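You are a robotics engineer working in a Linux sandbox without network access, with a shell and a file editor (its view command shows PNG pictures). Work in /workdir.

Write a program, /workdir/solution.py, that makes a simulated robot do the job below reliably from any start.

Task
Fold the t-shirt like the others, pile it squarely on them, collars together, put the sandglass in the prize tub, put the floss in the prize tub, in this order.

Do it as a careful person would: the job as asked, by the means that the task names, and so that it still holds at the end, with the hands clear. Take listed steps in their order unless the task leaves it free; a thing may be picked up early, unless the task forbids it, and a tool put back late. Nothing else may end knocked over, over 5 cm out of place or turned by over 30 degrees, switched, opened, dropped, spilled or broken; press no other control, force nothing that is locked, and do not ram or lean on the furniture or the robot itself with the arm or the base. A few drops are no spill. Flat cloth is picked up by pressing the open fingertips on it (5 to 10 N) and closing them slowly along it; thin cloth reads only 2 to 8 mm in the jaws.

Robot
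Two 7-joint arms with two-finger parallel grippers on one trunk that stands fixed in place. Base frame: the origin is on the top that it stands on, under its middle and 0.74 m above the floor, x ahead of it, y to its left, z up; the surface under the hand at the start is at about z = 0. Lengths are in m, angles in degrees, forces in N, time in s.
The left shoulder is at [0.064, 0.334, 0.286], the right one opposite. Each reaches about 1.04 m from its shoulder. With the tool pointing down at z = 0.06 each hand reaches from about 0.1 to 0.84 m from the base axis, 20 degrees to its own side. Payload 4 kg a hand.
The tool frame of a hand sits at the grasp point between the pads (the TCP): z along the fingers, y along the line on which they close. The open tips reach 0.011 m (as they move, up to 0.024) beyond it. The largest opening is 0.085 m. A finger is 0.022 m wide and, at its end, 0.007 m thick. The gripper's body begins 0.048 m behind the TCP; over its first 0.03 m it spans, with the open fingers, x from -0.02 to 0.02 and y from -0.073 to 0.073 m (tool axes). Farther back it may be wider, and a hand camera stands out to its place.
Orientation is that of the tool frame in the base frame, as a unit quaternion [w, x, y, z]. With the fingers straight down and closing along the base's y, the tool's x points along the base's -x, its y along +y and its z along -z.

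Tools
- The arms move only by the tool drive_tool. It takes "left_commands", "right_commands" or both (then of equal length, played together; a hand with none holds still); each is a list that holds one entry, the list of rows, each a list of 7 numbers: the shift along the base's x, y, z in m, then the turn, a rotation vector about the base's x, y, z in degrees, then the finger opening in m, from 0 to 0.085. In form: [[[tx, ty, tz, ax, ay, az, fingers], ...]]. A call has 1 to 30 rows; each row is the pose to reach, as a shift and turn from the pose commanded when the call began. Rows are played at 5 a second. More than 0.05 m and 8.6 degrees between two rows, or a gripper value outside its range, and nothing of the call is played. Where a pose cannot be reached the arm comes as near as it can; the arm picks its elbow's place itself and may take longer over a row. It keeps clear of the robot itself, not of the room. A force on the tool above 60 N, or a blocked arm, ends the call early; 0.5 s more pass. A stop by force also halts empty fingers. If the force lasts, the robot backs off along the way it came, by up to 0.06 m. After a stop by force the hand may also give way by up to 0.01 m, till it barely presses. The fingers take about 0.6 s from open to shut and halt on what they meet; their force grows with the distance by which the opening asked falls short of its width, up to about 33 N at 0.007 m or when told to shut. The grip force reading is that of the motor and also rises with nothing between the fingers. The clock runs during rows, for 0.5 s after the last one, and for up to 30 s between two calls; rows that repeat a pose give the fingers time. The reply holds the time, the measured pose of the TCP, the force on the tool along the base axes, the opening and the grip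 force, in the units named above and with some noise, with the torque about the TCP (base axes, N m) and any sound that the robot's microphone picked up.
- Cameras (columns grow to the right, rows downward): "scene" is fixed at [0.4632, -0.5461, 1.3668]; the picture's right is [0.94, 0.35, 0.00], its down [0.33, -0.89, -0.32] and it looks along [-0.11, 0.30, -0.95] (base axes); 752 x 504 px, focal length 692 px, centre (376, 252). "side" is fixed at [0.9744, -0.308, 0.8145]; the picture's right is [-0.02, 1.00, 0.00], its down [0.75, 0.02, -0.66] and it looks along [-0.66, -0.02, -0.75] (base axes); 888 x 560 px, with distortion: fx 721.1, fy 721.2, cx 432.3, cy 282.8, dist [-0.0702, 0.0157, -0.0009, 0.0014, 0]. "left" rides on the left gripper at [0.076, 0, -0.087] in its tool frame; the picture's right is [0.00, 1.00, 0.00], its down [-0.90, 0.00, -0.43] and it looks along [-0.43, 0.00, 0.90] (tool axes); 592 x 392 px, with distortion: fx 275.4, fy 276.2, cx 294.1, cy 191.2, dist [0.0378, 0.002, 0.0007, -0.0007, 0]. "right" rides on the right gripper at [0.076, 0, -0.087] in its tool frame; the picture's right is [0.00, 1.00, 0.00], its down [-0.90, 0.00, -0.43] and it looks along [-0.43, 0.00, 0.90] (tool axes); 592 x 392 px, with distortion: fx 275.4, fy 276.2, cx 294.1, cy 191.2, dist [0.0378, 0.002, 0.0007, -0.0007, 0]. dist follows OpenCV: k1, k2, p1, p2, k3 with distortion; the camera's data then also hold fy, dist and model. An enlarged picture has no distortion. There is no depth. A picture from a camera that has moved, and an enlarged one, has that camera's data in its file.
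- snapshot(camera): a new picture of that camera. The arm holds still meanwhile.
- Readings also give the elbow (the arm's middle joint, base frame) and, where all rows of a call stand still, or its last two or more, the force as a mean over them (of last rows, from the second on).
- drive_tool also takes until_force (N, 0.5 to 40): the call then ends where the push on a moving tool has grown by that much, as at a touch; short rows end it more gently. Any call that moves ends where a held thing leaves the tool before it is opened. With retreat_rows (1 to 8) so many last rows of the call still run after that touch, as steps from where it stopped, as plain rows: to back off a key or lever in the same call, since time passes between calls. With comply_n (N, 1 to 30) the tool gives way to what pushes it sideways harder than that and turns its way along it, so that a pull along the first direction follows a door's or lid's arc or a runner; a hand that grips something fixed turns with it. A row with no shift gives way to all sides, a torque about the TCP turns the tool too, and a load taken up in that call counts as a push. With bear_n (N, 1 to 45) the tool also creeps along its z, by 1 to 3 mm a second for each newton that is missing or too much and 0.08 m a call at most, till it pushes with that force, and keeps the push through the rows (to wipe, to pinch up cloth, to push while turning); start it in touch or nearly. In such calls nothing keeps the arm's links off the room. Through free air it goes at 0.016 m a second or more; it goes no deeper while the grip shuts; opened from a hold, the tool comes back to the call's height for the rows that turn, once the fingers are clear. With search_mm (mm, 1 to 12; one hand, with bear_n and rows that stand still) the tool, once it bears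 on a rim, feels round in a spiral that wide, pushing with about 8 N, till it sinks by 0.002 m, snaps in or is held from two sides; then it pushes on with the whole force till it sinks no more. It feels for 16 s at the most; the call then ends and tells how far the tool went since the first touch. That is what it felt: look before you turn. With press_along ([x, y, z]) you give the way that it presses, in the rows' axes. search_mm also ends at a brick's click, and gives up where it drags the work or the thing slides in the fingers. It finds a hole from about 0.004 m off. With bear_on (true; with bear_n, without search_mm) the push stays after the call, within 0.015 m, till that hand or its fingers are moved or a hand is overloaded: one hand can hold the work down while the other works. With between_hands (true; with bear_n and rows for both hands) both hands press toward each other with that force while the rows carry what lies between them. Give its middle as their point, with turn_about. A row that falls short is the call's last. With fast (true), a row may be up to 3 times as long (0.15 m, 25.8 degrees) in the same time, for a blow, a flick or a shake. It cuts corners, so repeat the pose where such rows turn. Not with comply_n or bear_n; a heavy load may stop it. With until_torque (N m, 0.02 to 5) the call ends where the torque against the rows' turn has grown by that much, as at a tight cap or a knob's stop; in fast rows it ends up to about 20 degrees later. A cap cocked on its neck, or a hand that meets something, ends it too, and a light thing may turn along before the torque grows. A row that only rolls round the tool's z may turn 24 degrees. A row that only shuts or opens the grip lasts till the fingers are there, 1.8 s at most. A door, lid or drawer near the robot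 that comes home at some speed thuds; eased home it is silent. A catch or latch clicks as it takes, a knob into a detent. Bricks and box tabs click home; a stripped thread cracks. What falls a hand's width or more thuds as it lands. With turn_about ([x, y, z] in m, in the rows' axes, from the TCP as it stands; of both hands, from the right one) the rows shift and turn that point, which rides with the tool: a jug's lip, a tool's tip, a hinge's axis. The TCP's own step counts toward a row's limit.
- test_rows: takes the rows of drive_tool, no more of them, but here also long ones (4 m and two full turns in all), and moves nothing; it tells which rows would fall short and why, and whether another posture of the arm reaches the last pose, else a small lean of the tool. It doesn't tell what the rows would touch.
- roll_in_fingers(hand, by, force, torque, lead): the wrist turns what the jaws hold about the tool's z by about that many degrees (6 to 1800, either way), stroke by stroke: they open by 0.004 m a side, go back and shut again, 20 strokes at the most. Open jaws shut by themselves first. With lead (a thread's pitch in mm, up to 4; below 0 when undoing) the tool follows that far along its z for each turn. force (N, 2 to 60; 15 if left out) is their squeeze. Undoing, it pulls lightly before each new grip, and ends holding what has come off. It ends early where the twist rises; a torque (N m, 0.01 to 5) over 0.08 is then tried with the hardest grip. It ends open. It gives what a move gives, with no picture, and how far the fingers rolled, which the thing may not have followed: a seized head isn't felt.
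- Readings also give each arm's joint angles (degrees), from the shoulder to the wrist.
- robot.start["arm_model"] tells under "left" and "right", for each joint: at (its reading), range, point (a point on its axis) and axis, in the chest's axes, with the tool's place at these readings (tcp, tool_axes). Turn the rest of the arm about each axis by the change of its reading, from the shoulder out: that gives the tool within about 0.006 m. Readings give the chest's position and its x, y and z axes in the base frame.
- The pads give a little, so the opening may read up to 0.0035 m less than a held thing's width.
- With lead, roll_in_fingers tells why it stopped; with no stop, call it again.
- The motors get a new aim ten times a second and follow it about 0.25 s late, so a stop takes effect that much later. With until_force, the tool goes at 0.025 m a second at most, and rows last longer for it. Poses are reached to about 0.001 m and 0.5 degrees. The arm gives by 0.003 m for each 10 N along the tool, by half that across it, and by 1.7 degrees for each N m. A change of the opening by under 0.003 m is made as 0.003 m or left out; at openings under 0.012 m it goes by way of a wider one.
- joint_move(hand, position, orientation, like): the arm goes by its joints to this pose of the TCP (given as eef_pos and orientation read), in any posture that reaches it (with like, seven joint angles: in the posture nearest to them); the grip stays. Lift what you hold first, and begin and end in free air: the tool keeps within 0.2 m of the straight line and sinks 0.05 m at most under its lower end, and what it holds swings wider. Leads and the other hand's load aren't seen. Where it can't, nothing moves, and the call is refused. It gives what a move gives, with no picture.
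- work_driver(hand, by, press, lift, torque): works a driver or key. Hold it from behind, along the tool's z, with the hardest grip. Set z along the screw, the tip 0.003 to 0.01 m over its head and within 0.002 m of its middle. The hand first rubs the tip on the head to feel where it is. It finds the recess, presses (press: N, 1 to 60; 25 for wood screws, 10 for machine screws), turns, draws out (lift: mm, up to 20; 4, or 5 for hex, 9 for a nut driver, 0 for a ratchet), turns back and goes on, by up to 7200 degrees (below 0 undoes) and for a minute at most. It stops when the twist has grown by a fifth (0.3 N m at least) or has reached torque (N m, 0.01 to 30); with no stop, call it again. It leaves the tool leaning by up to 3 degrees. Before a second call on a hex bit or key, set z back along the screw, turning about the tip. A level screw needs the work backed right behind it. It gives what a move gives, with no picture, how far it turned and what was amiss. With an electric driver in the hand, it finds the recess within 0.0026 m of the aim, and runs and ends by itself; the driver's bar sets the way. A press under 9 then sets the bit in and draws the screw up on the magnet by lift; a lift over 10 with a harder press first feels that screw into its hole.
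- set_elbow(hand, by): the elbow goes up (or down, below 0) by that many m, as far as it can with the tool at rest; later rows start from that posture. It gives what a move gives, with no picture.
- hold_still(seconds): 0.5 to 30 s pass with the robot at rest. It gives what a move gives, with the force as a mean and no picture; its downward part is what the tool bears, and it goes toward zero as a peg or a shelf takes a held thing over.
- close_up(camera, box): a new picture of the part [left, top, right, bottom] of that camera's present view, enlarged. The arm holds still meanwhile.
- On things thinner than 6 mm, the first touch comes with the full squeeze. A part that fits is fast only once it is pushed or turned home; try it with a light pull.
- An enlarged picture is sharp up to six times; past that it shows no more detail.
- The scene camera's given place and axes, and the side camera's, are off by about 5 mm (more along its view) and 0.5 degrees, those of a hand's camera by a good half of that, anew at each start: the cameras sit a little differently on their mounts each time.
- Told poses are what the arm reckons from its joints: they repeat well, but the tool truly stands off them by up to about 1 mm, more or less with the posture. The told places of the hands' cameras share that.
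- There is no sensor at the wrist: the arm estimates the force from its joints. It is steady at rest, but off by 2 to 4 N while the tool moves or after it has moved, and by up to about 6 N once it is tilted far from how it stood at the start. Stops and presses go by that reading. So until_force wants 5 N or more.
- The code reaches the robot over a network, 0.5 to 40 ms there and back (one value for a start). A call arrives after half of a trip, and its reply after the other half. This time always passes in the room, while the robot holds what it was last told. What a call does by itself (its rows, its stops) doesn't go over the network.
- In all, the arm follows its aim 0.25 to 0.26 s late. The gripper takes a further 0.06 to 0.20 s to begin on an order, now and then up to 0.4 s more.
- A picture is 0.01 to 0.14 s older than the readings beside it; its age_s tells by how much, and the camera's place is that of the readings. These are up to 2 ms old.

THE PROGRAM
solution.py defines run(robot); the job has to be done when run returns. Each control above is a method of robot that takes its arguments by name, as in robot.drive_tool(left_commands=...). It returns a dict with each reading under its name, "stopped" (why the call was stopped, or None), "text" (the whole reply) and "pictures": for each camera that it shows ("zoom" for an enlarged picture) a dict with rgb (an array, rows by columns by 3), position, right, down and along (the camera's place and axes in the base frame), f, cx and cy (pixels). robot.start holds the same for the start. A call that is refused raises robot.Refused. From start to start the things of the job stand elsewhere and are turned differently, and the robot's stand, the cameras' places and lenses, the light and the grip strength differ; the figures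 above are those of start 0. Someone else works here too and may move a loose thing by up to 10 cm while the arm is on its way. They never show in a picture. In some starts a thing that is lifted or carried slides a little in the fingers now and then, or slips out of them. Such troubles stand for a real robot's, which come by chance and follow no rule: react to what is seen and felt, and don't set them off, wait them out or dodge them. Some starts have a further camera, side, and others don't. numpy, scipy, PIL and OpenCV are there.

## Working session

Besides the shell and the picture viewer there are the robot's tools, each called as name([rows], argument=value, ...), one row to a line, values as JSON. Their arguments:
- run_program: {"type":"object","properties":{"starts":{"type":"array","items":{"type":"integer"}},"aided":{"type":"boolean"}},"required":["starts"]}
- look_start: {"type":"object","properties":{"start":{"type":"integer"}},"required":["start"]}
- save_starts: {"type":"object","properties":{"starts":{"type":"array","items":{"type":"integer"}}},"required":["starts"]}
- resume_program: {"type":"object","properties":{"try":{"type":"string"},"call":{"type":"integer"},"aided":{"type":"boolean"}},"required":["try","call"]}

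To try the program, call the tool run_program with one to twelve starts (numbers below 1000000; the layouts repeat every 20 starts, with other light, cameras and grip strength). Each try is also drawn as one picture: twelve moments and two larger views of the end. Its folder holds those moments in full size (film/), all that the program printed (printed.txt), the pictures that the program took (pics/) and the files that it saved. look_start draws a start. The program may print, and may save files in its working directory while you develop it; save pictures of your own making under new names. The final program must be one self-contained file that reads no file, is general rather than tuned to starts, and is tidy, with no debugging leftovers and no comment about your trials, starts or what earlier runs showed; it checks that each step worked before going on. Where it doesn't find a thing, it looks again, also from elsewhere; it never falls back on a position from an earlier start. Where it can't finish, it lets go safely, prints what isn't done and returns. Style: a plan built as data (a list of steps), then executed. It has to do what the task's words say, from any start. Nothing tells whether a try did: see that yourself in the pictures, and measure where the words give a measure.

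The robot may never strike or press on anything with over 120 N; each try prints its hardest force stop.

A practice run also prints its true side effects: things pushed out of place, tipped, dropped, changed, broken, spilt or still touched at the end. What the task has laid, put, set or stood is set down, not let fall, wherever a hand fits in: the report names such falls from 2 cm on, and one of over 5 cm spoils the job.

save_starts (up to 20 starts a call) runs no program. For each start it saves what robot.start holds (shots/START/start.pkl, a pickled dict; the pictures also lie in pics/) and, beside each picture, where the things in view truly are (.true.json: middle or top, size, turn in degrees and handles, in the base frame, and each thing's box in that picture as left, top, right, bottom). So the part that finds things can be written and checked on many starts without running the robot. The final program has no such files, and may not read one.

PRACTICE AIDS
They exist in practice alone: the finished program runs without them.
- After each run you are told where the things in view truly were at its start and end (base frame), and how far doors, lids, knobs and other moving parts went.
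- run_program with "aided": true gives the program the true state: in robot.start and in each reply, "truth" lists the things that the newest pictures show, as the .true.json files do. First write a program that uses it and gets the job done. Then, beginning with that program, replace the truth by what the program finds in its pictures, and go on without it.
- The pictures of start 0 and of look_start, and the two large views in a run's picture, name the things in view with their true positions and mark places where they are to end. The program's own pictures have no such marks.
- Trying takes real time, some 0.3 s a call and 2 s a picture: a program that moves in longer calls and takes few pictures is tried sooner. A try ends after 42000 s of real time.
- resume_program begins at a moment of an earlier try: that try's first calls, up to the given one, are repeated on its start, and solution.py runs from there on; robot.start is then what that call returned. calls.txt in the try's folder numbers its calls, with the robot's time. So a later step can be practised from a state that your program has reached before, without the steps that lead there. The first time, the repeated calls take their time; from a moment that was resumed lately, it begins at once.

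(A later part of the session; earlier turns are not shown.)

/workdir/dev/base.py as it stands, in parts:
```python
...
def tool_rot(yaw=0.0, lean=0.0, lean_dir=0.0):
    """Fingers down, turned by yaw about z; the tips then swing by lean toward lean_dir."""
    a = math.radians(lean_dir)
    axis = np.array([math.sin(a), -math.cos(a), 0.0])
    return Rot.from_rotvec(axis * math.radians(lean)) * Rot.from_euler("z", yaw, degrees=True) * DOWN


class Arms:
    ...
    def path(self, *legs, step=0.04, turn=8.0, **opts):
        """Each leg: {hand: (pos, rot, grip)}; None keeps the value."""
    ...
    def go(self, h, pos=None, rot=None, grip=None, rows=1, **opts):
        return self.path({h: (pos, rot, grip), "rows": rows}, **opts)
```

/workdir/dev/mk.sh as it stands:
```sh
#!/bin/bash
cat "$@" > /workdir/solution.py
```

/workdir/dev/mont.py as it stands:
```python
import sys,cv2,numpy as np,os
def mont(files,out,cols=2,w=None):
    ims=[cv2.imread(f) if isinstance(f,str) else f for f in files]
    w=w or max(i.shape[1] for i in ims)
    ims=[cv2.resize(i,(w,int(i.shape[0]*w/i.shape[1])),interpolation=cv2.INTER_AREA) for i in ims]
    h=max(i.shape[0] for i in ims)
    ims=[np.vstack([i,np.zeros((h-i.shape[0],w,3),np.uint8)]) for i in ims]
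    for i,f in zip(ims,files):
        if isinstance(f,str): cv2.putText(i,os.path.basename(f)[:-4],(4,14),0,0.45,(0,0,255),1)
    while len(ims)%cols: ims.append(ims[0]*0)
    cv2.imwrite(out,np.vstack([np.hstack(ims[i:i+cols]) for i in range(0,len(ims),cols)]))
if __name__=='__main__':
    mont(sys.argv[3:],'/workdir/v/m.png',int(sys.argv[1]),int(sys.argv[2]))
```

View /workdir/v/m.png

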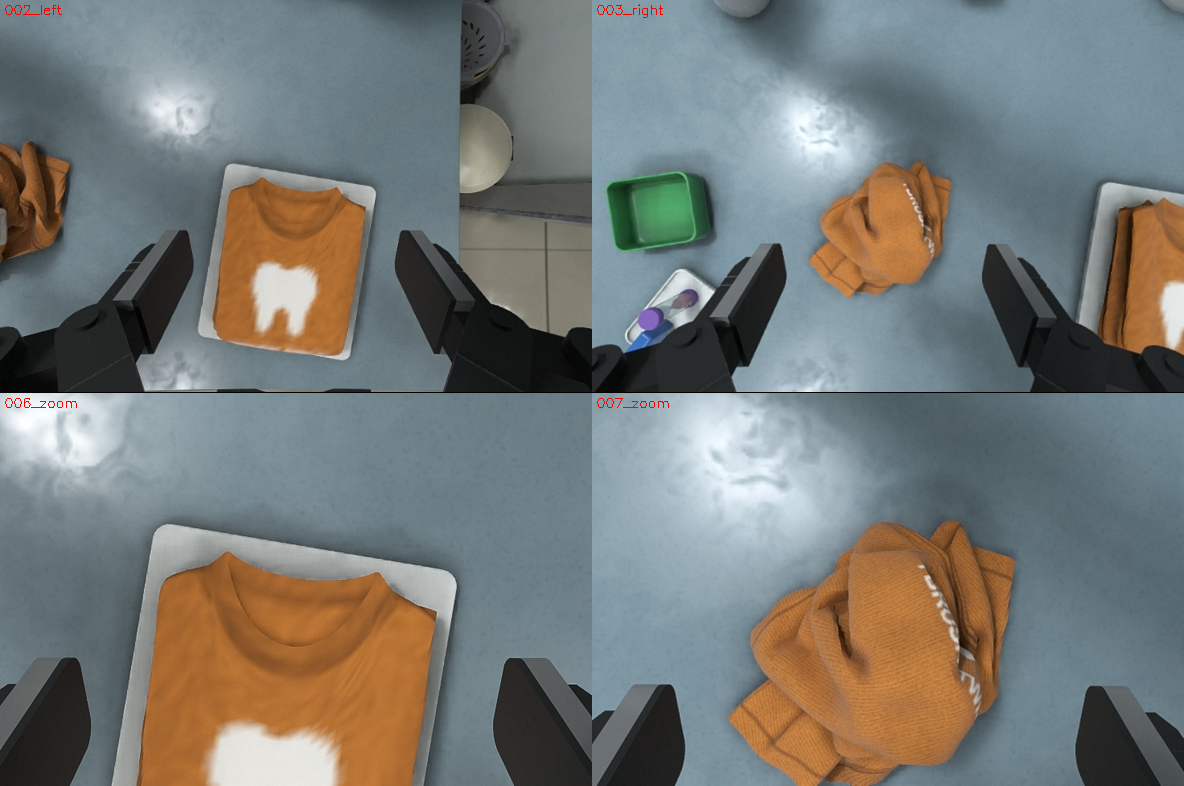

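```bash
cd /workdir; cat > dev/e2.py <<'EOF'

def shirt(r):
    for t in r.get('truth',[]):
        if t['name']=='orange t-shirt': return {k:v for k,v in t.items() if k not in('name','box','corners')}
def run(robot):
    A = Arms(robot)
    t=time.time()
    def P(m,r): print(m,round(time.time()-t,1),r.get('clock'),r['stopped'],r.get('left_eef_pos'),r.get('left_ft_force'),r.get('left_opening'),shirt(r))
    r=A.path({'left':([0.42,-0.11,0.16],tool_rot(0))},{'left':([0.42,-0.11,0.07],)}); P('down',r)
    r=A.go('left',grip=0,rows=4); P('shut',r)
    r=A.go('left',[0.42,-0.02,0.55]); P('up',r)
    r=robot.hold_still(seconds=1); P('still',r)
    r=robot.snapshot(camera='side'); P('side',r)
    r=robot.snapshot(camera='scene')
    r=robot.snapshot(camera='left')
    r=A.go('right',[0.42,-0.42,0.3],tool_rot(90,64.6,90)); print(r['text'])
    r=robot.snapshot(camera='right'); P('right',r)
EOF
dev/mk.sh dev/base.py dev/e2.py
```

```text
(no output)
```

run_program(starts=[9], aided=true)

```text
start 9: the program ran to its end; ended at 15 s after 9 calls; force stops 0; side effects: ps shirt is still touched; picture: runs/004_start9/film.png
truly, at the start (base frame, m): orange t-shirt middle [0.423, -0.111, 0.032], its own corners (two of the hem, then the upper outer ends) [[0.344, -0.115, 0.001], [0.416, -0.107, 0.001], [0.472, -0.209, 0.001], [0.368, -0.034, 0.001]], the middle of its top edge [0.507, -0.133, 0.005], 20% lying open; sandglass middle [0.527, -0.405, 0.041], turned -38.0 degrees; prize tub top [0.396, -0.437, 0.006], turned 99.0 degrees; floss middle [0.576, -0.443, 0.027], turned -38.0 degrees; prize tub middle [0.396, -0.437, 0.019], turned 99.0 degrees; white gift tray middle [0.554, -0.426, 0.006], turned -38.0 degrees; folded orange t-shirt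 middle [0.49, 0.302, 0.041], turned 82.0 degrees; folded orange t-shirt middle [0.492, 0.304, 0.02], turned 79.0 degrees; white pile board middle [0.492, 0.298, 0.005], turned 80.0 degrees
truly, at the end (base frame, m): orange t-shirt middle [0.415, -0.03, 0.398], its own corners (two of the hem, then the upper outer ends) [[0.354, -0.062, 0.342], [0.402, -0.037, 0.377], [0.478, -0.067, 0.319], [0.326, -0.037, 0.242]], the middle of its top edge [0.517, -0.025, 0.341], 13% lying open; sandglass middle [0.527, -0.405, 0.041], turned -38.0 degrees; prize tub top [0.396, -0.437, 0.006], turned 99.0 degrees; floss middle [0.576, -0.443, 0.027], turned -38.0 degrees; prize tub middle [0.396, -0.437, 0.019], turned 99.0 degrees; white gift tray middle [0.554, -0.426, 0.006], turned -38.0 degrees
down 6.0 2.4 None [0.4199, -0.1099, 0.0697] [-0.7, 0.3, 0.7] 0.0852 {'centre': [0.423, -0.109, 0.029], 'top_z': 0.094, 'own_corners': [[0.344, -0.115, 0.001], [0.416, -0.107, 0.001], [0.472, -0.209, 0.001], [0.368, -0.034, 0.001]], 'lies_open': 0.2, 'neck': [0.507, -0.133, 0.005]}
shut 41.1 5.5 None [0.4198, -0.1098, 0.07] [-0.7, 0.2, 0.7] 0.0085 {'centre': [0.422, -0.107, 0.027], 'top_z': 0.097, 'own_corners': [[0.343, -0.115, 0.001], [0.417, -0.108, 0.001], [0.472, -0.208, 0.001], [0.368, -0.034, 0.001]], 'lies_open': 0.2, 'neck': [0.508, -0.133, 0.005]}
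up 103.6 9.4 None [0.4188, -0.0299, 0.4857] [-2.0, -1.4, -2.2] 0.0085 {'centre': [0.415, -0.031, 0.398], 'top_z': 0.512, 'own_corners': [[0.356, -0.064, 0.342], [0.402, -0.037, 0.377], [0.478, -0.067, 0.319], [0.326, -0.04, 0.242]], 'lies_open': 0.13, 'neck': [0.517, -0.027, 0.341]}
still 128.7 11.0 None [0.4188, -0.0299, 0.4859] [-1.9, -1.5, -2.2] 0.0085 {'centre': [0.415, -0.03, 0.398], 'top_z': 0.513, 'own_corners': [[0.354, -0.062, 0.342], [0.402, -0.037, 0.377], [0.478, -0.066, 0.319], [0.327, -0.036, 0.242]], 'lies_open': 0.13, 'neck': [0.517, -0.024, 0.341]}
side 130.9 None None None None None {'centre': [0.415, -0.03, 0.398], 'top_z': 0.513, 'own_corners': [[0.354, -0.062, 0.342], [0.402, -0.037, 0.377], [0.478, -0.066, 0.319], [0.327, -0.036, 0.242]], 'lies_open': 0.13, 'neck': [0.517, -0.024, 0.341]}
clock: 14.5
left_eef_pos: [0.4188, -0.0299, 0.486]
left_orientation: [0.011, -0.001, 1.0, -0.011]
left_ft_force: [-2.0, -1.5, -2.3]
left_ft_torque: [0.15, -0.29, -0.23]
left_opening: 0.0085
left_finger_force: 14.3
left_joint angles: [40.6, 33.0, -15.0, 28.0, 9.5, 117.8, 131.3]
left_elbow: [0.2371, 0.1859, 0.64]
right_eef_pos: [0.42, -0.4198, 0.3001]
right_orientation: [0.377, -0.597, 0.599, 0.377]
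right_ft_force: [2.4, -1.6, 0.9]
right_ft_torque: [0.04, 0.13, 0.51]
right_opening: 0.0852
right_finger_force: 0.0
right_joint angles: [-39.9, 38.1, 9.8, 87.9, -43.6, 109.2, -32.2]
right_elbow: [0.2569, -0.501, 0.6161]
right joints allow a turn about the tool's z of: [150.0, -320.0]
chest position: [-0.0002, -0.0002, 0.2859]
chest axes: [[1.0, 0.0, 0.0], [0.0, 1.0, 0.0], [0.0, 0.0, 1.0]]
right 195.6 None None None None None {'centre': [0.415, -0.03, 0.398], 'top_z': 0.513, 'own_corners': [[0.354, -0.062, 0.342], [0.402, -0.037, 0.377], [0.478, -0.067, 0.319], [0.326, -0.037, 0.242]], 'lies_open': 0.13, 'neck': [0.517, -0.025, 0.341]}
```

```bash
cd /workdir; python3 dev/mont.py 2 700 runs/004_start9/pics/00[5-9]*.png
```

```text
(no output)
```

View /workdir/v/m.png

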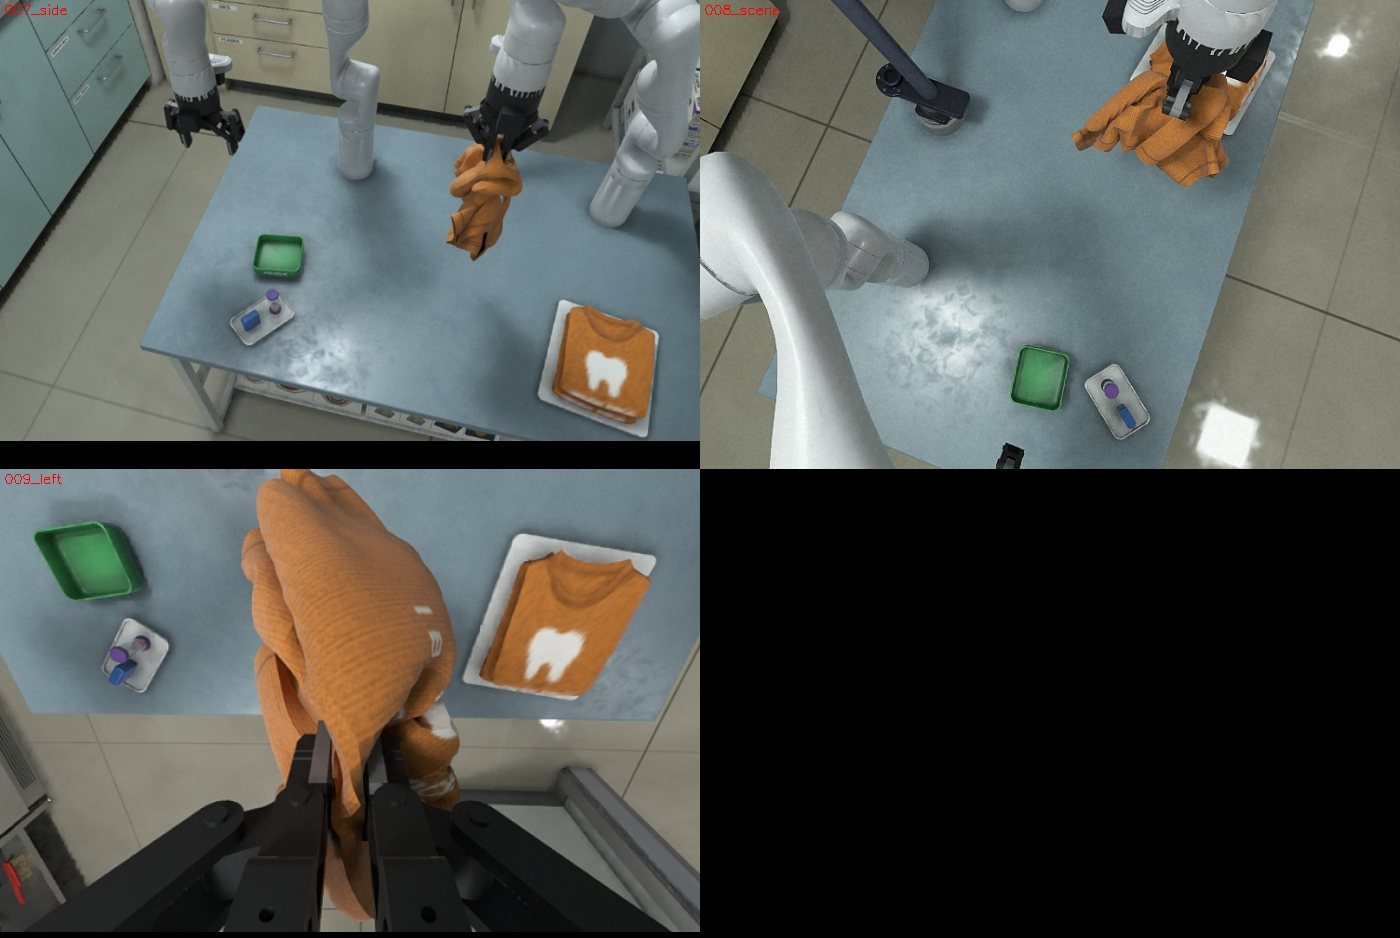

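```bash
which gcc cc g++ clang tcc as ld rustc go make; python3 -c "
import pkgutil
print([m.name for m in pkgutil.iter_modules() if 'site-packages' in str(getattr(m.module_finder,'path',''))])
import cv2; print([x for x in dir(cv2) if x in ('dnn','ml','ximgproc','optflow','stereo','aruco')])"; lscpu | egrep 'Model name|Flags' | cut -c1-900; df -h /workdir | tail -1; cd /workdir; python3 - <<'EOF'
import json
for s in range(20):
    j=json.load(open(f'shots/{s}/pics/000_side.json'))
    print(s,j['position'],j['along'],j['f'])
EOF
```

```text
['OpenGL', 'PIL', 'absl', 'etils', 'fsspec', 'glfw', 'importlib_resources', 'mujoco', 'numpy', 'scipy', 'typing_extensions', 'zipp']
['aruco', 'dnn', 'ml']
/dev/vda        252G  1.5G   80G   2% /
0 [0.9744, -0.308, 0.8145] [-0.6591, -0.0154, -0.7519] 721.1
1 [0.5832, -0.7493, 0.6836] [-0.2086, 0.7166, -0.6655] 552.7
2 [1.0455, 0.1055, 0.5755] [-0.7808, -0.3438, -0.5217] 721.1
3 [0.8036, 0.0729, 0.8465] [-0.5256, -0.3594, -0.7711] 721.1
4 [0.8155, -0.5321, 0.7888] [-0.5321, 0.3275, -0.7808] 644.1
5 [0.6703, 0.4311, 0.6311] [-0.4622, -0.7004, -0.5439] 721.1
6 [0.8526, -0.0018, 0.8376] [-0.5664, -0.1955, -0.8006] 721.1
7 [1.1217, -0.6852, 0.8873] [-0.6425, 0.4638, -0.61] 721.1
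8 [1.4114, -0.221, 0.7763] [-0.8439, 0.036, -0.5352] 721.1
9 [1.0851, -0.118, 1.12] [-0.5872, -0.1409, -0.7971] 721.1
10 [0.8857, -0.5464, 0.7273] [-0.5794, 0.4482, -0.6807] 617.7
11 [1.048, 0.1533, 0.6328] [-0.7519, -0.3507, -0.5582] 721.1
12 [1.2689, -0.0157, 0.8742] [-0.781, -0.1989, -0.5921] 721.1
13 [0.8022, -0.7097, 0.7929] [-0.5013, 0.5315, -0.6828] 614.2
14 [1.0116, 0.1236, 0.7054] [-0.7083, -0.31, -0.6342] 721.1
15 [1.0104, 0.0809, 1.1299] [-0.528, -0.224, -0.8192] 721.1
16 [0.9377, -0.7615, 1.1501] [-0.4653, 0.4347, -0.7711] 721.1
17 [0.8145, -0.5117, 0.6885] [-0.5396, 0.5197, -0.6624] 607.1
18 [0.7933, -0.4892, 0.8576] [-0.452, 0.3957, -0.7994] 562.7
19 [1.0386, 0.2901, 1.0952] [-0.5313, -0.3709, -0.7617] 721.1which: no gcc in (/usr/local/sbin:/usr/local/bin:/usr/sbin:/usr/bin:/sbin:/bin)
which: no cc in (/usr/local/sbin:/usr/local/bin:/usr/sbin:/usr/bin:/sbin:/bin)
which: no g++ in (/usr/local/sbin:/usr/local/bin:/usr/sbin:/usr/bin:/sbin:/bin)
which: no clang in (/usr/local/sbin:/usr/local/bin:/usr/sbin:/usr/bin:/sbin:/bin)
which: no tcc in (/usr/local/sbin:/usr/local/bin:/usr/sbin:/usr/bin:/sbin:/bin)
which: no as in (/usr/local/sbin:/usr/local/bin:/usr/sbin:/usr/bin:/sbin:/bin)
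which: no ld in (/usr/local/sbin:/usr/local/bin:/usr/sbin:/usr/bin:/sbin:/bin)
which: no rustc in (/usr/local/sbin:/usr/local/bin:/usr/sbin:/usr/bin:/sbin:/bin)
which: no go in (/usr/local/sbin:/usr/local/bin:/usr/sbin:/usr/bin:/sbin:/bin)
which: no make in (/usr/local/sbin:/usr/local/bin:/usr/sbin:/usr/bin:/sbin:/bin)
bash: lscpu: command not found
```

View /workdir/runs/004_start9/pics/011_right.png

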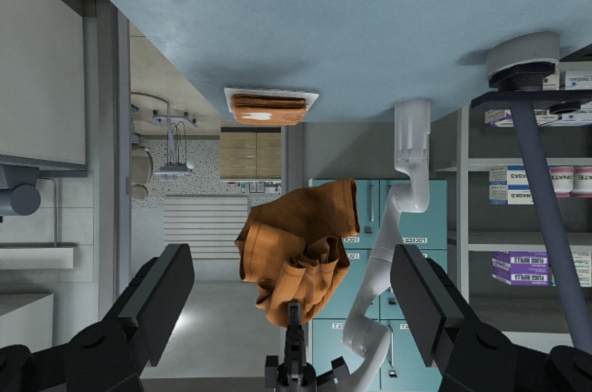

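```bash
cd /workdir; cat > dev/vis.py <<'EOF'
import pickle,json,cv2,numpy as np
def load(path):
    j=json.load(open(path[:-4]+'.json'))
    for k in ('position','right','down','along'): j[k]=np.array(j[k])
    j['rgb']=cv2.imread(path)[:,:,::-1].copy()
    return j
def project(c,P):
    d=np.asarray(P,float)-c['position']
    z=d@c['along']; z=np.where(z>1e-3,z,np.nan)
    x=d@c['right']/z; y=d@c['down']/z
    if c.get('dist') is not None:
        k1,k2,p1,p2,k3=c['dist']; r=x*x+y*y
        s=1+r*(k1+r*(k2+r*k3))
        x,y=x*s+2*p1*x*y+p2*(r+2*x*x), y*s+p1*(r+2*y*y)+2*p2*x*y
    return np.stack([c['cx']+c['f']*x,c['cy']+c.get('fy',c['f'])*y],-1)
def ortho(c,z=0,x0=-0.1,x1=0.8,y0=-0.65,y1=0.65,res=0.002):
    X,Y=np.meshgrid(np.arange(x0,x1,res),np.arange(y0,y1,res),indexing='ij')
    uv=np.nan_to_num(project(c,np.stack([X,Y,X*0+z],-1)),nan=-10).astype(np.float32)
    return cv2.remap(c['rgb'],uv[...,0],uv[...,1],cv2.INTER_LINEAR)
EOF
python3 - <<'EOF'
import sys; sys.path.insert(0,'dev')
from vis import *; from mont import mont
ims=[]
for s in range(20):
    o=None
    for c in ('side','scene','left'):
        a=ortho(load(f'shots/{s}/pics/000_{c}.png'),0.01,res=0.0035)
        if o is None: o=a
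        else:
            m=o.sum(2)==0; o[m]=a[m]
    o=o[:,:,::-1].copy()
    for y in np.arange(-0.6,0.61,0.2): cv2.line(o,(int((y+.65)/.0035),0),(int((y+.65)/.0035),300),(0,255,255) if abs(y)<0.01 else (90,90,90),1)
    for x in np.arange(0,0.81,0.2): cv2.line(o,(0,int((x+.1)/.0035)),(400,int((x+.1)/.0035)),(90,90,90),1)
    cv2.putText(o,str(s),(4,20),0,0.7,(0,0,255),2)
    ims.append(o)
mont(ims,'v/m.png',4)
EOF
```

```text
(no output)
```

View /workdir/v/m.png

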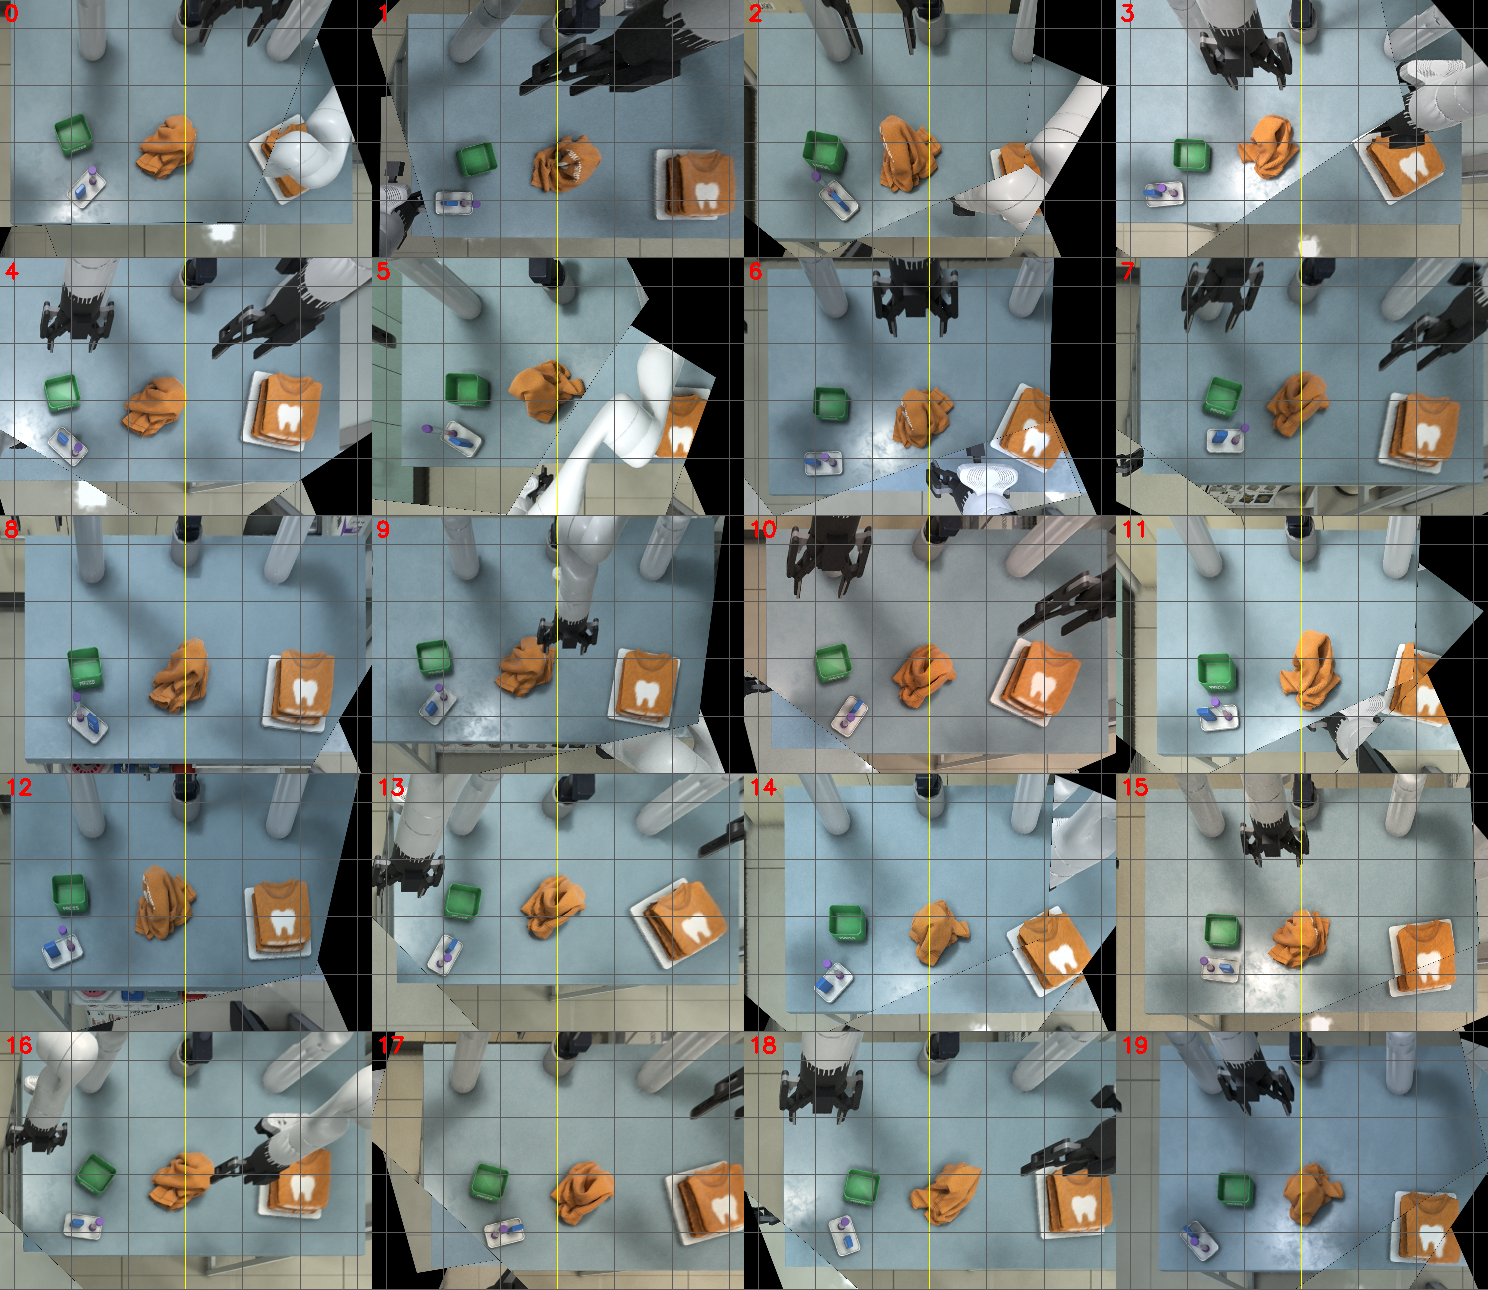

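```bash
cd /workdir; cat > dev/kin.py <<'EOF'
import pickle,numpy as np,sys
sys.path.insert(0,'/workdir/dev')
from base import *
D=pickle.load(open('/workdir/shots/0/start.pkl','rb'))
class Kin:
    def __init__(s,h,D=D):
        m=D['arm_model'][h]; s.at=np.radians(m['at']); s.rng=np.radians(m['range'])
        c=np.array(D['chest position'])
        s.pt=np.array(m['point'])+c; s.ax=np.array(m['axis']); s.ax/=np.linalg.norm(s.ax,axis=1)[:,None]
        s.tcp=np.array(m['tcp'])+c; s.R=np.array(m['tool_axes']).T
    def fk(s,q,full=False):
        R=np.eye(3); t=np.zeros(3); P=[];A=[]
        for i in range(7):
            P.append(R@s.pt[i]+t); A.append(R@s.ax[i])
            r=cv2.Rodrigues(s.ax[i]*(q[i]-s.at[i]))[0]
            t=t+R@(s.pt[i]-r@s.pt[i]); R=R@r
        return (R@s.tcp+t,R@s.R,np.array(P),np.array(A))
    def ik(s,p,R,q=None,it=100):
        q=s.at.copy() if q is None else q.copy()
        for _ in range(it):
            x,r,P,A=s.fk(q)
            e=np.r_[p-x,0.3*cv2.Rodrigues(R@r.T)[0].ravel()]
            if np.linalg.norm(e)<1e-4: break
            J=np.vstack([np.cross(A,x-P).T,0.3*A.T])
            n=np.linalg.norm(e); e=e*min(1,0.05/n)
            free=np.ones(7)
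            for k in range(3):
                Jf=J*free
                dq=Jf.T@np.linalg.solve(Jf@Jf.T+1e-4*np.eye(6),e)
                bad=((q+dq<s.rng[:,0])|(q+dq>s.rng[:,1]))&(free>0)
                if not bad.any(): break
                free[bad]=0
            q=np.clip(q+dq,s.rng[:,0],s.rng[:,1])
        x,r,P,A=s.fk(q)
        return q,np.linalg.norm(np.r_[p-x,0.3*cv2.Rodrigues(R@r.T)[0].ravel()])
if __name__=='__main__':
    K=Kin('left')
    for lean,ld in ((0,0),(30,0),(45,0),(70,0),(45,-45),(45,-90),(70,-90),(30,180)):
        print('lean',lean,ld,'max z; rows x, cols y=-0.2..0.4')
        for x in (0.15,0.25,0.35,0.45,0.55,0.65):
            row=[]
            for y in (-0.2,-0.1,0,0.1,0.2,0.3,0.4):
                ok=[]; q=None
                for z in np.arange(0,0.95,0.05):
                    q,e=K.ik(np.array([x,y,z]),tool_rot(0,lean,ld).as_matrix(),q,60)
                    if e<2e-3: ok.append(z)
                row.append(f'{min(ok):.2f}-{max(ok):.2f}' if ok else '    -    ')
            print(x,' '.join(row))
EOF
time python3 dev/kin.py
```

```text
lean 0 0 max z; rows x, cols y=-0.2..0.4
0.15 0.00-0.45 0.00-0.50 0.00-0.50 0.00-0.50 0.20-0.50 0.20-0.45 0.20-0.45
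0.25 0.00-0.40 0.00-0.45 0.00-0.50 0.00-0.50 0.05-0.50 0.15-0.50 0.10-0.50
0.35 0.00-0.35 0.00-0.45 0.00-0.50 0.00-0.50 0.00-0.50 0.00-0.50 0.00-0.50
0.45 0.00-0.30 0.00-0.40 0.00-0.45 0.00-0.50 0.00-0.50 0.00-0.50 0.00-0.50
0.55 0.00-0.10 0.00-0.30 0.00-0.40 0.00-0.40 0.00-0.45 0.00-0.45 0.00-0.45
0.65     -     0.00-0.05 0.00-0.25 0.00-0.35 0.00-0.35 0.00-0.40 0.00-0.35
lean 30 0 max z; rows x, cols y=-0.2..0.4
0.15 0.00-0.50 0.00-0.55 0.00-0.60 0.00-0.60 0.25-0.45 0.25-0.55 0.25-0.60
0.25 0.00-0.50 0.00-0.55 0.00-0.60 0.15-0.65 0.25-0.60 0.30-0.65 0.25-0.65
0.35 0.00-0.50 0.00-0.55 0.00-0.60 0.00-0.65 0.20-0.65 0.25-0.70 0.20-0.65
0.45 0.00-0.45 0.00-0.55 0.00-0.60 0.00-0.65 0.00-0.65 0.10-0.65 0.00-0.65
0.55 0.00-0.40 0.00-0.50 0.00-0.55 0.00-0.60 0.00-0.65 0.00-0.65 0.00-0.65
0.65 0.00-0.25 0.00-0.40 0.00-0.50 0.00-0.55 0.00-0.55 0.00-0.60 0.00-0.55
lean 45 0 max z; rows x, cols y=-0.2..0.4
0.15 0.00-0.55 0.00-0.60 0.00-0.65 0.00-0.70 0.25-0.40 0.30-0.70 0.30-0.70
0.25 0.00-0.55 0.00-0.65 0.00-0.70 0.00-0.70 0.30-0.60 0.35-0.35 0.30-0.35
0.35 0.00-0.55 0.00-0.65 0.00-0.70 0.00-0.75 0.25-0.75 0.30-0.75 0.30-0.75
0.45 0.00-0.55 0.00-0.60 0.00-0.70 0.00-0.65 0.20-0.75 0.25-0.75 0.25-0.75
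0.55 0.00-0.50 0.00-0.60 0.00-0.65 0.00-0.70 0.00-0.70 0.00-0.75 0.00-0.70
0.65 0.00-0.40 0.00-0.50 0.00-0.60 0.00-0.65 0.00-0.65 0.00-0.70 0.00-0.65
lean 70 0 max z; rows x, cols y=-0.2..0.4
0.15 0.00-0.65 0.00-0.70 0.00-0.80 0.00-0.80 0.00-0.85 0.00-0.85 0.00-0.85
0.25 0.00-0.65 0.00-0.75 0.00-0.80 0.00-0.85 0.00-0.85 0.40-0.90 0.40-0.85
0.35 0.00-0.65 0.00-0.75 0.00-0.80 0.00-0.85 0.40-0.90 0.45-0.90 0.45-0.90
0.45 0.00-0.65 0.00-0.75 0.00-0.80 0.00-0.85 0.00-0.85 0.40-0.90 0.40-0.85
0.55 0.00-0.65 0.00-0.70 0.00-0.80 0.00-0.75 0.00-0.85 0.00-0.85 0.00-0.85
0.65 0.00-0.55 0.00-0.65 0.00-0.75 0.00-0.80 0.00-0.80 0.00-0.85 0.00-0.85
lean 45 -45 max z; rows x, cols y=-0.2..0.4
0.15 0.00-0.65 0.00-0.70 0.25-0.25 0.30-0.70 0.30-0.60 0.30-0.70 0.05-0.65
0.25 0.00-0.70 0.00-0.75 0.25-0.75     -     0.35-0.75 0.30-0.70 0.00-0.70
0.35 0.00-0.65 0.00-0.60 0.15-0.75 0.25-0.75 0.30-0.75 0.25-0.75 0.00-0.70
0.45 0.00-0.65 0.00-0.70 0.00-0.70 0.00-0.75 0.00-0.75 0.00-0.70 0.00-0.70
0.55 0.00-0.60 0.00-0.65 0.00-0.65 0.00-0.70 0.00-0.70 0.00-0.70 0.00-0.65
0.65 0.00-0.50 0.00-0.55 0.00-0.60 0.00-0.65 0.00-0.65 0.00-0.60 0.00-0.60
lean 45 -90 max z; rows x, cols y=-0.2..0.4
0.15 0.00-0.70 0.00-0.75 0.30-0.75 0.30-0.75 0.30-0.70 0.20-0.65 0.00-0.55
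0.25 0.00-0.70 0.00-0.70 0.20-0.75 0.25-0.75 0.20-0.70 0.00-0.65 0.00-0.55
0.35 0.00-0.65 0.00-0.70 0.00-0.70 0.00-0.70 0.00-0.70 0.00-0.65 0.00-0.55
0.45 0.00-0.60 0.00-0.65 0.00-0.65 0.00-0.65 0.00-0.65 0.00-0.60 0.00-0.50
0.55 0.00-0.50 0.00-0.55 0.00-0.60 0.00-0.60 0.00-0.55 0.00-0.55 0.00-0.45
0.65 0.00-0.35 0.00-0.45 0.00-0.45 0.00-0.50 0.00-0.45 0.00-0.45 0.00-0.35
lean 70 -90 max z; rows x, cols y=-0.2..0.4
0.15 0.00-0.85 0.00-0.85 0.40-0.90 0.40-0.90 0.00-0.85 0.00-0.80 0.05-0.75
0.25 0.00-0.85 0.00-0.85 0.00-0.85 0.00-0.85 0.00-0.85 0.00-0.80 0.00-0.70
0.35 0.00-0.80 0.00-0.80 0.00-0.85 0.00-0.85 0.00-0.80 0.00-0.75 0.05-0.70
0.45 0.00-0.75 0.00-0.75 0.00-0.80 0.00-0.80 0.00-0.75 0.00-0.70 0.00-0.65
0.55 0.00-0.65 0.00-0.70 0.00-0.70 0.00-0.70 0.00-0.70 0.00-0.65 0.00-0.55
0.65 0.00-0.55 0.00-0.55 0.00-0.60 0.00-0.60 0.00-0.55 0.00-0.50 0.10-0.40
lean 30 180 max z; rows x, cols y=-0.2..0.4
0.15 0.00-0.40 0.00-0.45 0.00-0.50 0.00-0.50 0.00-0.45 0.00-0.40 0.00-0.40
0.25 0.00-0.35 0.00-0.40 0.00-0.45 0.00-0.45 0.00-0.40 0.00-0.40 0.00-0.40
0.35 0.00-0.25 0.00-0.35 0.00-0.35 0.00-0.40 0.00-0.40 0.00-0.40 0.00-0.35
0.45     -     0.00-0.20 0.00-0.30 0.00-0.30 0.00-0.35 0.00-0.35 0.00-0.30
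0.55     -         -     0.00-0.10 0.00-0.20 0.00-0.25 0.00-0.25 0.00-0.20
0.65     -         -         -         -         -         -         -    
real	0m44.353s
user	0m41.950s
sys	0m0.242s
```

```bash
cd /workdir; cat > dev/base.py <<'EOF'
import math
import time

import cv2
import numpy as np
from scipy import ndimage, optimize
from scipy.spatial.transform import Rotation as Rot

HANDS = ("left", "right")
SIDE = {"left": 1, "right": -1}
OTHER = {"left": "right", "right": "left"}
SHOULDER = {"left": np.array([0.06, 0.33]), "right": np.array([0.06, -0.33])}
OPEN = 0.085
DOWN = Rot.from_quat([0, 1, 0, 0])
UP = np.array([0.0, 0.0, 1.0])


def unit(v):
    v = np.asarray(v, float)
    return v / max(np.linalg.norm(v), 1e-9)


def heading(v):
    return math.degrees(math.atan2(v[1], v[0]))


def toward(angle):
    return np.array([math.cos(math.radians(angle)), math.sin(math.radians(angle))])


def nearest_turn(angle, to, period=360.0):
    return angle + period * round((to - angle) / period)


def at(xy, z):
    return np.array([xy[0], xy[1], z], float)


def tool_rot(pose):
    """A pose is [x, y, z, yaw, lean_x, lean_y, opening]: fingers down, turned by yaw, tips swung toward lean."""
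    swing = Rot.from_rotvec([pose[5], -pose[4], 0.0], degrees=True)
    return swing * Rot.from_euler("z", pose[3], degrees=True) * DOWN


def aim(pos=None, yaw=None, lean=None, grip=None):
    """A pose in which whatever is left out stays as it is."""
    pose = np.full(7, np.nan)
    for part, value in ((slice(0, 3), pos), (3, yaw), (slice(4, 6), lean), (6, grip)):
        if value is not None:
            pose[part] = value
    return pose


def outward(hand, xy):
    return heading(np.asarray(xy[:2]) - SHOULDER[hand])


class Arms:
    def __init__(self, robot):
        self.robot = robot
        self.last = robot.start
        self.pose = {}
        for h in HANDS:
            free_yaw = outward(h, self.last[h + "_eef_pos"]) + 180 - SIDE[h] * self.last[h + "_joint angles"][6]
            opening = self.last[h + "_opening"]
            self.pose[h] = aim(yaw=free_yaw, grip=min(OPEN, opening) if opening > 0.015 else 0.0)
            self.sync(h)

    def sync(self, h):
        w, x, y, z = self.last[h + "_orientation"]
        rot = Rot.from_quat([x, y, z, w])
        along = rot.apply(UP)
        pose = self.pose[h]
        pose[:3] = self.last[h + "_eef_pos"]
        pose[4:6] = unit(along[:2]) * math.degrees(math.acos(np.clip(-along[2], -1, 1)))
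        twist = (Rot.from_rotvec([pose[5], -pose[4], 0.0], degrees=True).inv() * rot).apply([-1, 0, 0])
        pose[3] = nearest_turn(heading(twist), pose[3])

    def rows(self, h, track):
        back = tool_rot(self.pose[h]).inv()
        return [[[*map(float, p[:3] - self.pose[h][:3]), *map(float, (tool_rot(p) * back).as_rotvec(degrees=True)),
                  float(np.clip(p[6], 0, OPEN))] for p in track]]

    def tracks(self, legs, fast=False):
        hands = [h for h in HANDS if any(h in leg for leg in legs)]
        now = {h: self.pose[h].copy() for h in hands}
        tracks = {h: [] for h in hands}
        for leg in legs:
            to, n = {}, leg.get("rows", 1)
            step, turn = (leg.get("step", 0.14), 25.0) if fast else (leg.get("step", 0.048), 8.4)
            for h in hands:
                to[h] = np.where(np.isnan(leg.get(h, aim())), now[h], leg.get(h, aim()))
                d = to[h] - now[h]
                n = max(n, math.ceil(np.linalg.norm(d[:3]) / step), math.ceil(1.2 * np.linalg.norm(d[3:6]) / turn))
            for h in hands:
                for k in range(1, n + 1):
                    tracks[h].append(np.r_[now[h][:6] + (to[h][:6] - now[h][:6]) * k / n, to[h][6]])
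            now = to
        return tracks

    def move(self, *legs, **opts):
        """Plays legs of the form {hand: aim(...), "rows": least rows, "step": longest row}."""
        tracks = self.tracks(legs, opts.get("fast", False))
        for i in range(0, len(next(iter(tracks.values()))), 30):
            part = {h: t[i:i + 30] for h, t in tracks.items()}
            self.last = self.robot.drive_tool(**{h + "_commands": self.rows(h, t) for h, t in part.items()}, **opts)
            for h, t in part.items():
                self.pose[h] = t[-1].copy()
                off = np.linalg.norm(self.last[h + "_eef_pos"] - t[-1][:3])
                if self.last["stopped"] or "bear_n" in opts or off > 0.008:
                    self.sync(h)
            if self.last["stopped"]:
                break
        return self.last
EOF
cat > dev/dbg.py <<'EOF'

T0 = time.time()
def shirt(r):
    for t in r.get('truth',[]):
        if t['name']=='orange t-shirt': return {k:v for k,v in t.items() if k not in('name','box','corners')}
def P(m,r,tr=False):
    s=shirt(r)
    print(m,'real',round(time.time()-T0),'clk',r.get('clock'),r['stopped'],*[(h[0],r.get(h+'_eef_pos'),r.get(h+'_ft_force'),r.get(h+'_opening')) for h in HANDS if h+'_opening' in r],
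      (s['own_corners'],s['neck'],s['lies_open'],s['top_z']) if s and tr else '',flush=True)
EOF
cat > dev/e3.py <<'EOF'

def pinch(A,h,xy,yaw,w=0.04):
    r=A.move({h:aim(at(xy,0.15),yaw,(0,0),w)},{h:aim(at(xy,0.05))},{h:aim(at(xy,0.03))},fast=True); P('down',r)
    r=A.move({h:aim(),'rows':3},*[{h:aim(grip=g)} for g in (w*0.66,w*0.33,0,0)],bear_n=7); P('pinch',r)
def run(robot):
    print('start',T0)
    A = Arms(robot)
    print(A.pose)
    s=shirt(robot.start)
    c=np.array(s['centre'][:2]); oc=np.array(s['own_corners'])[:,:2]
    k=np.argmax(np.linalg.norm(oc-c,axis=1))
    d=unit(c-oc[k]); p=oc[k]+0.015*d
    h='left'
    yaw=nearest_turn(heading(d),135,180)
    pinch(A,h,p,yaw)
    r=A.move({h:aim(at(p,0.15)),'right':aim()},{h:aim([0.42,0,0.45],135,25*toward(-45))},
       {h:aim([0.42,0,0.78],135,70*toward(-45)),'right':aim([0.35,-0.40,0.40],270,(0,60))},fast=True); P('up',r)
    for c in ('side','right'): r=robot.snapshot(camera=c)
    P('hang',r,1)
    r=A.move(*[{h:aim([0.42,0,z])} for z in (0.70,0.78,0.70,0.78)],{h:aim(),'rows':2},fast=True); P('shake',r)
    for c in ('side','right'): r=robot.snapshot(camera=c)
    P('hang',r,1)
EOF
dev/mk.sh dev/base.py dev/dbg.py dev/e3.py
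```

```text
(no output)
```

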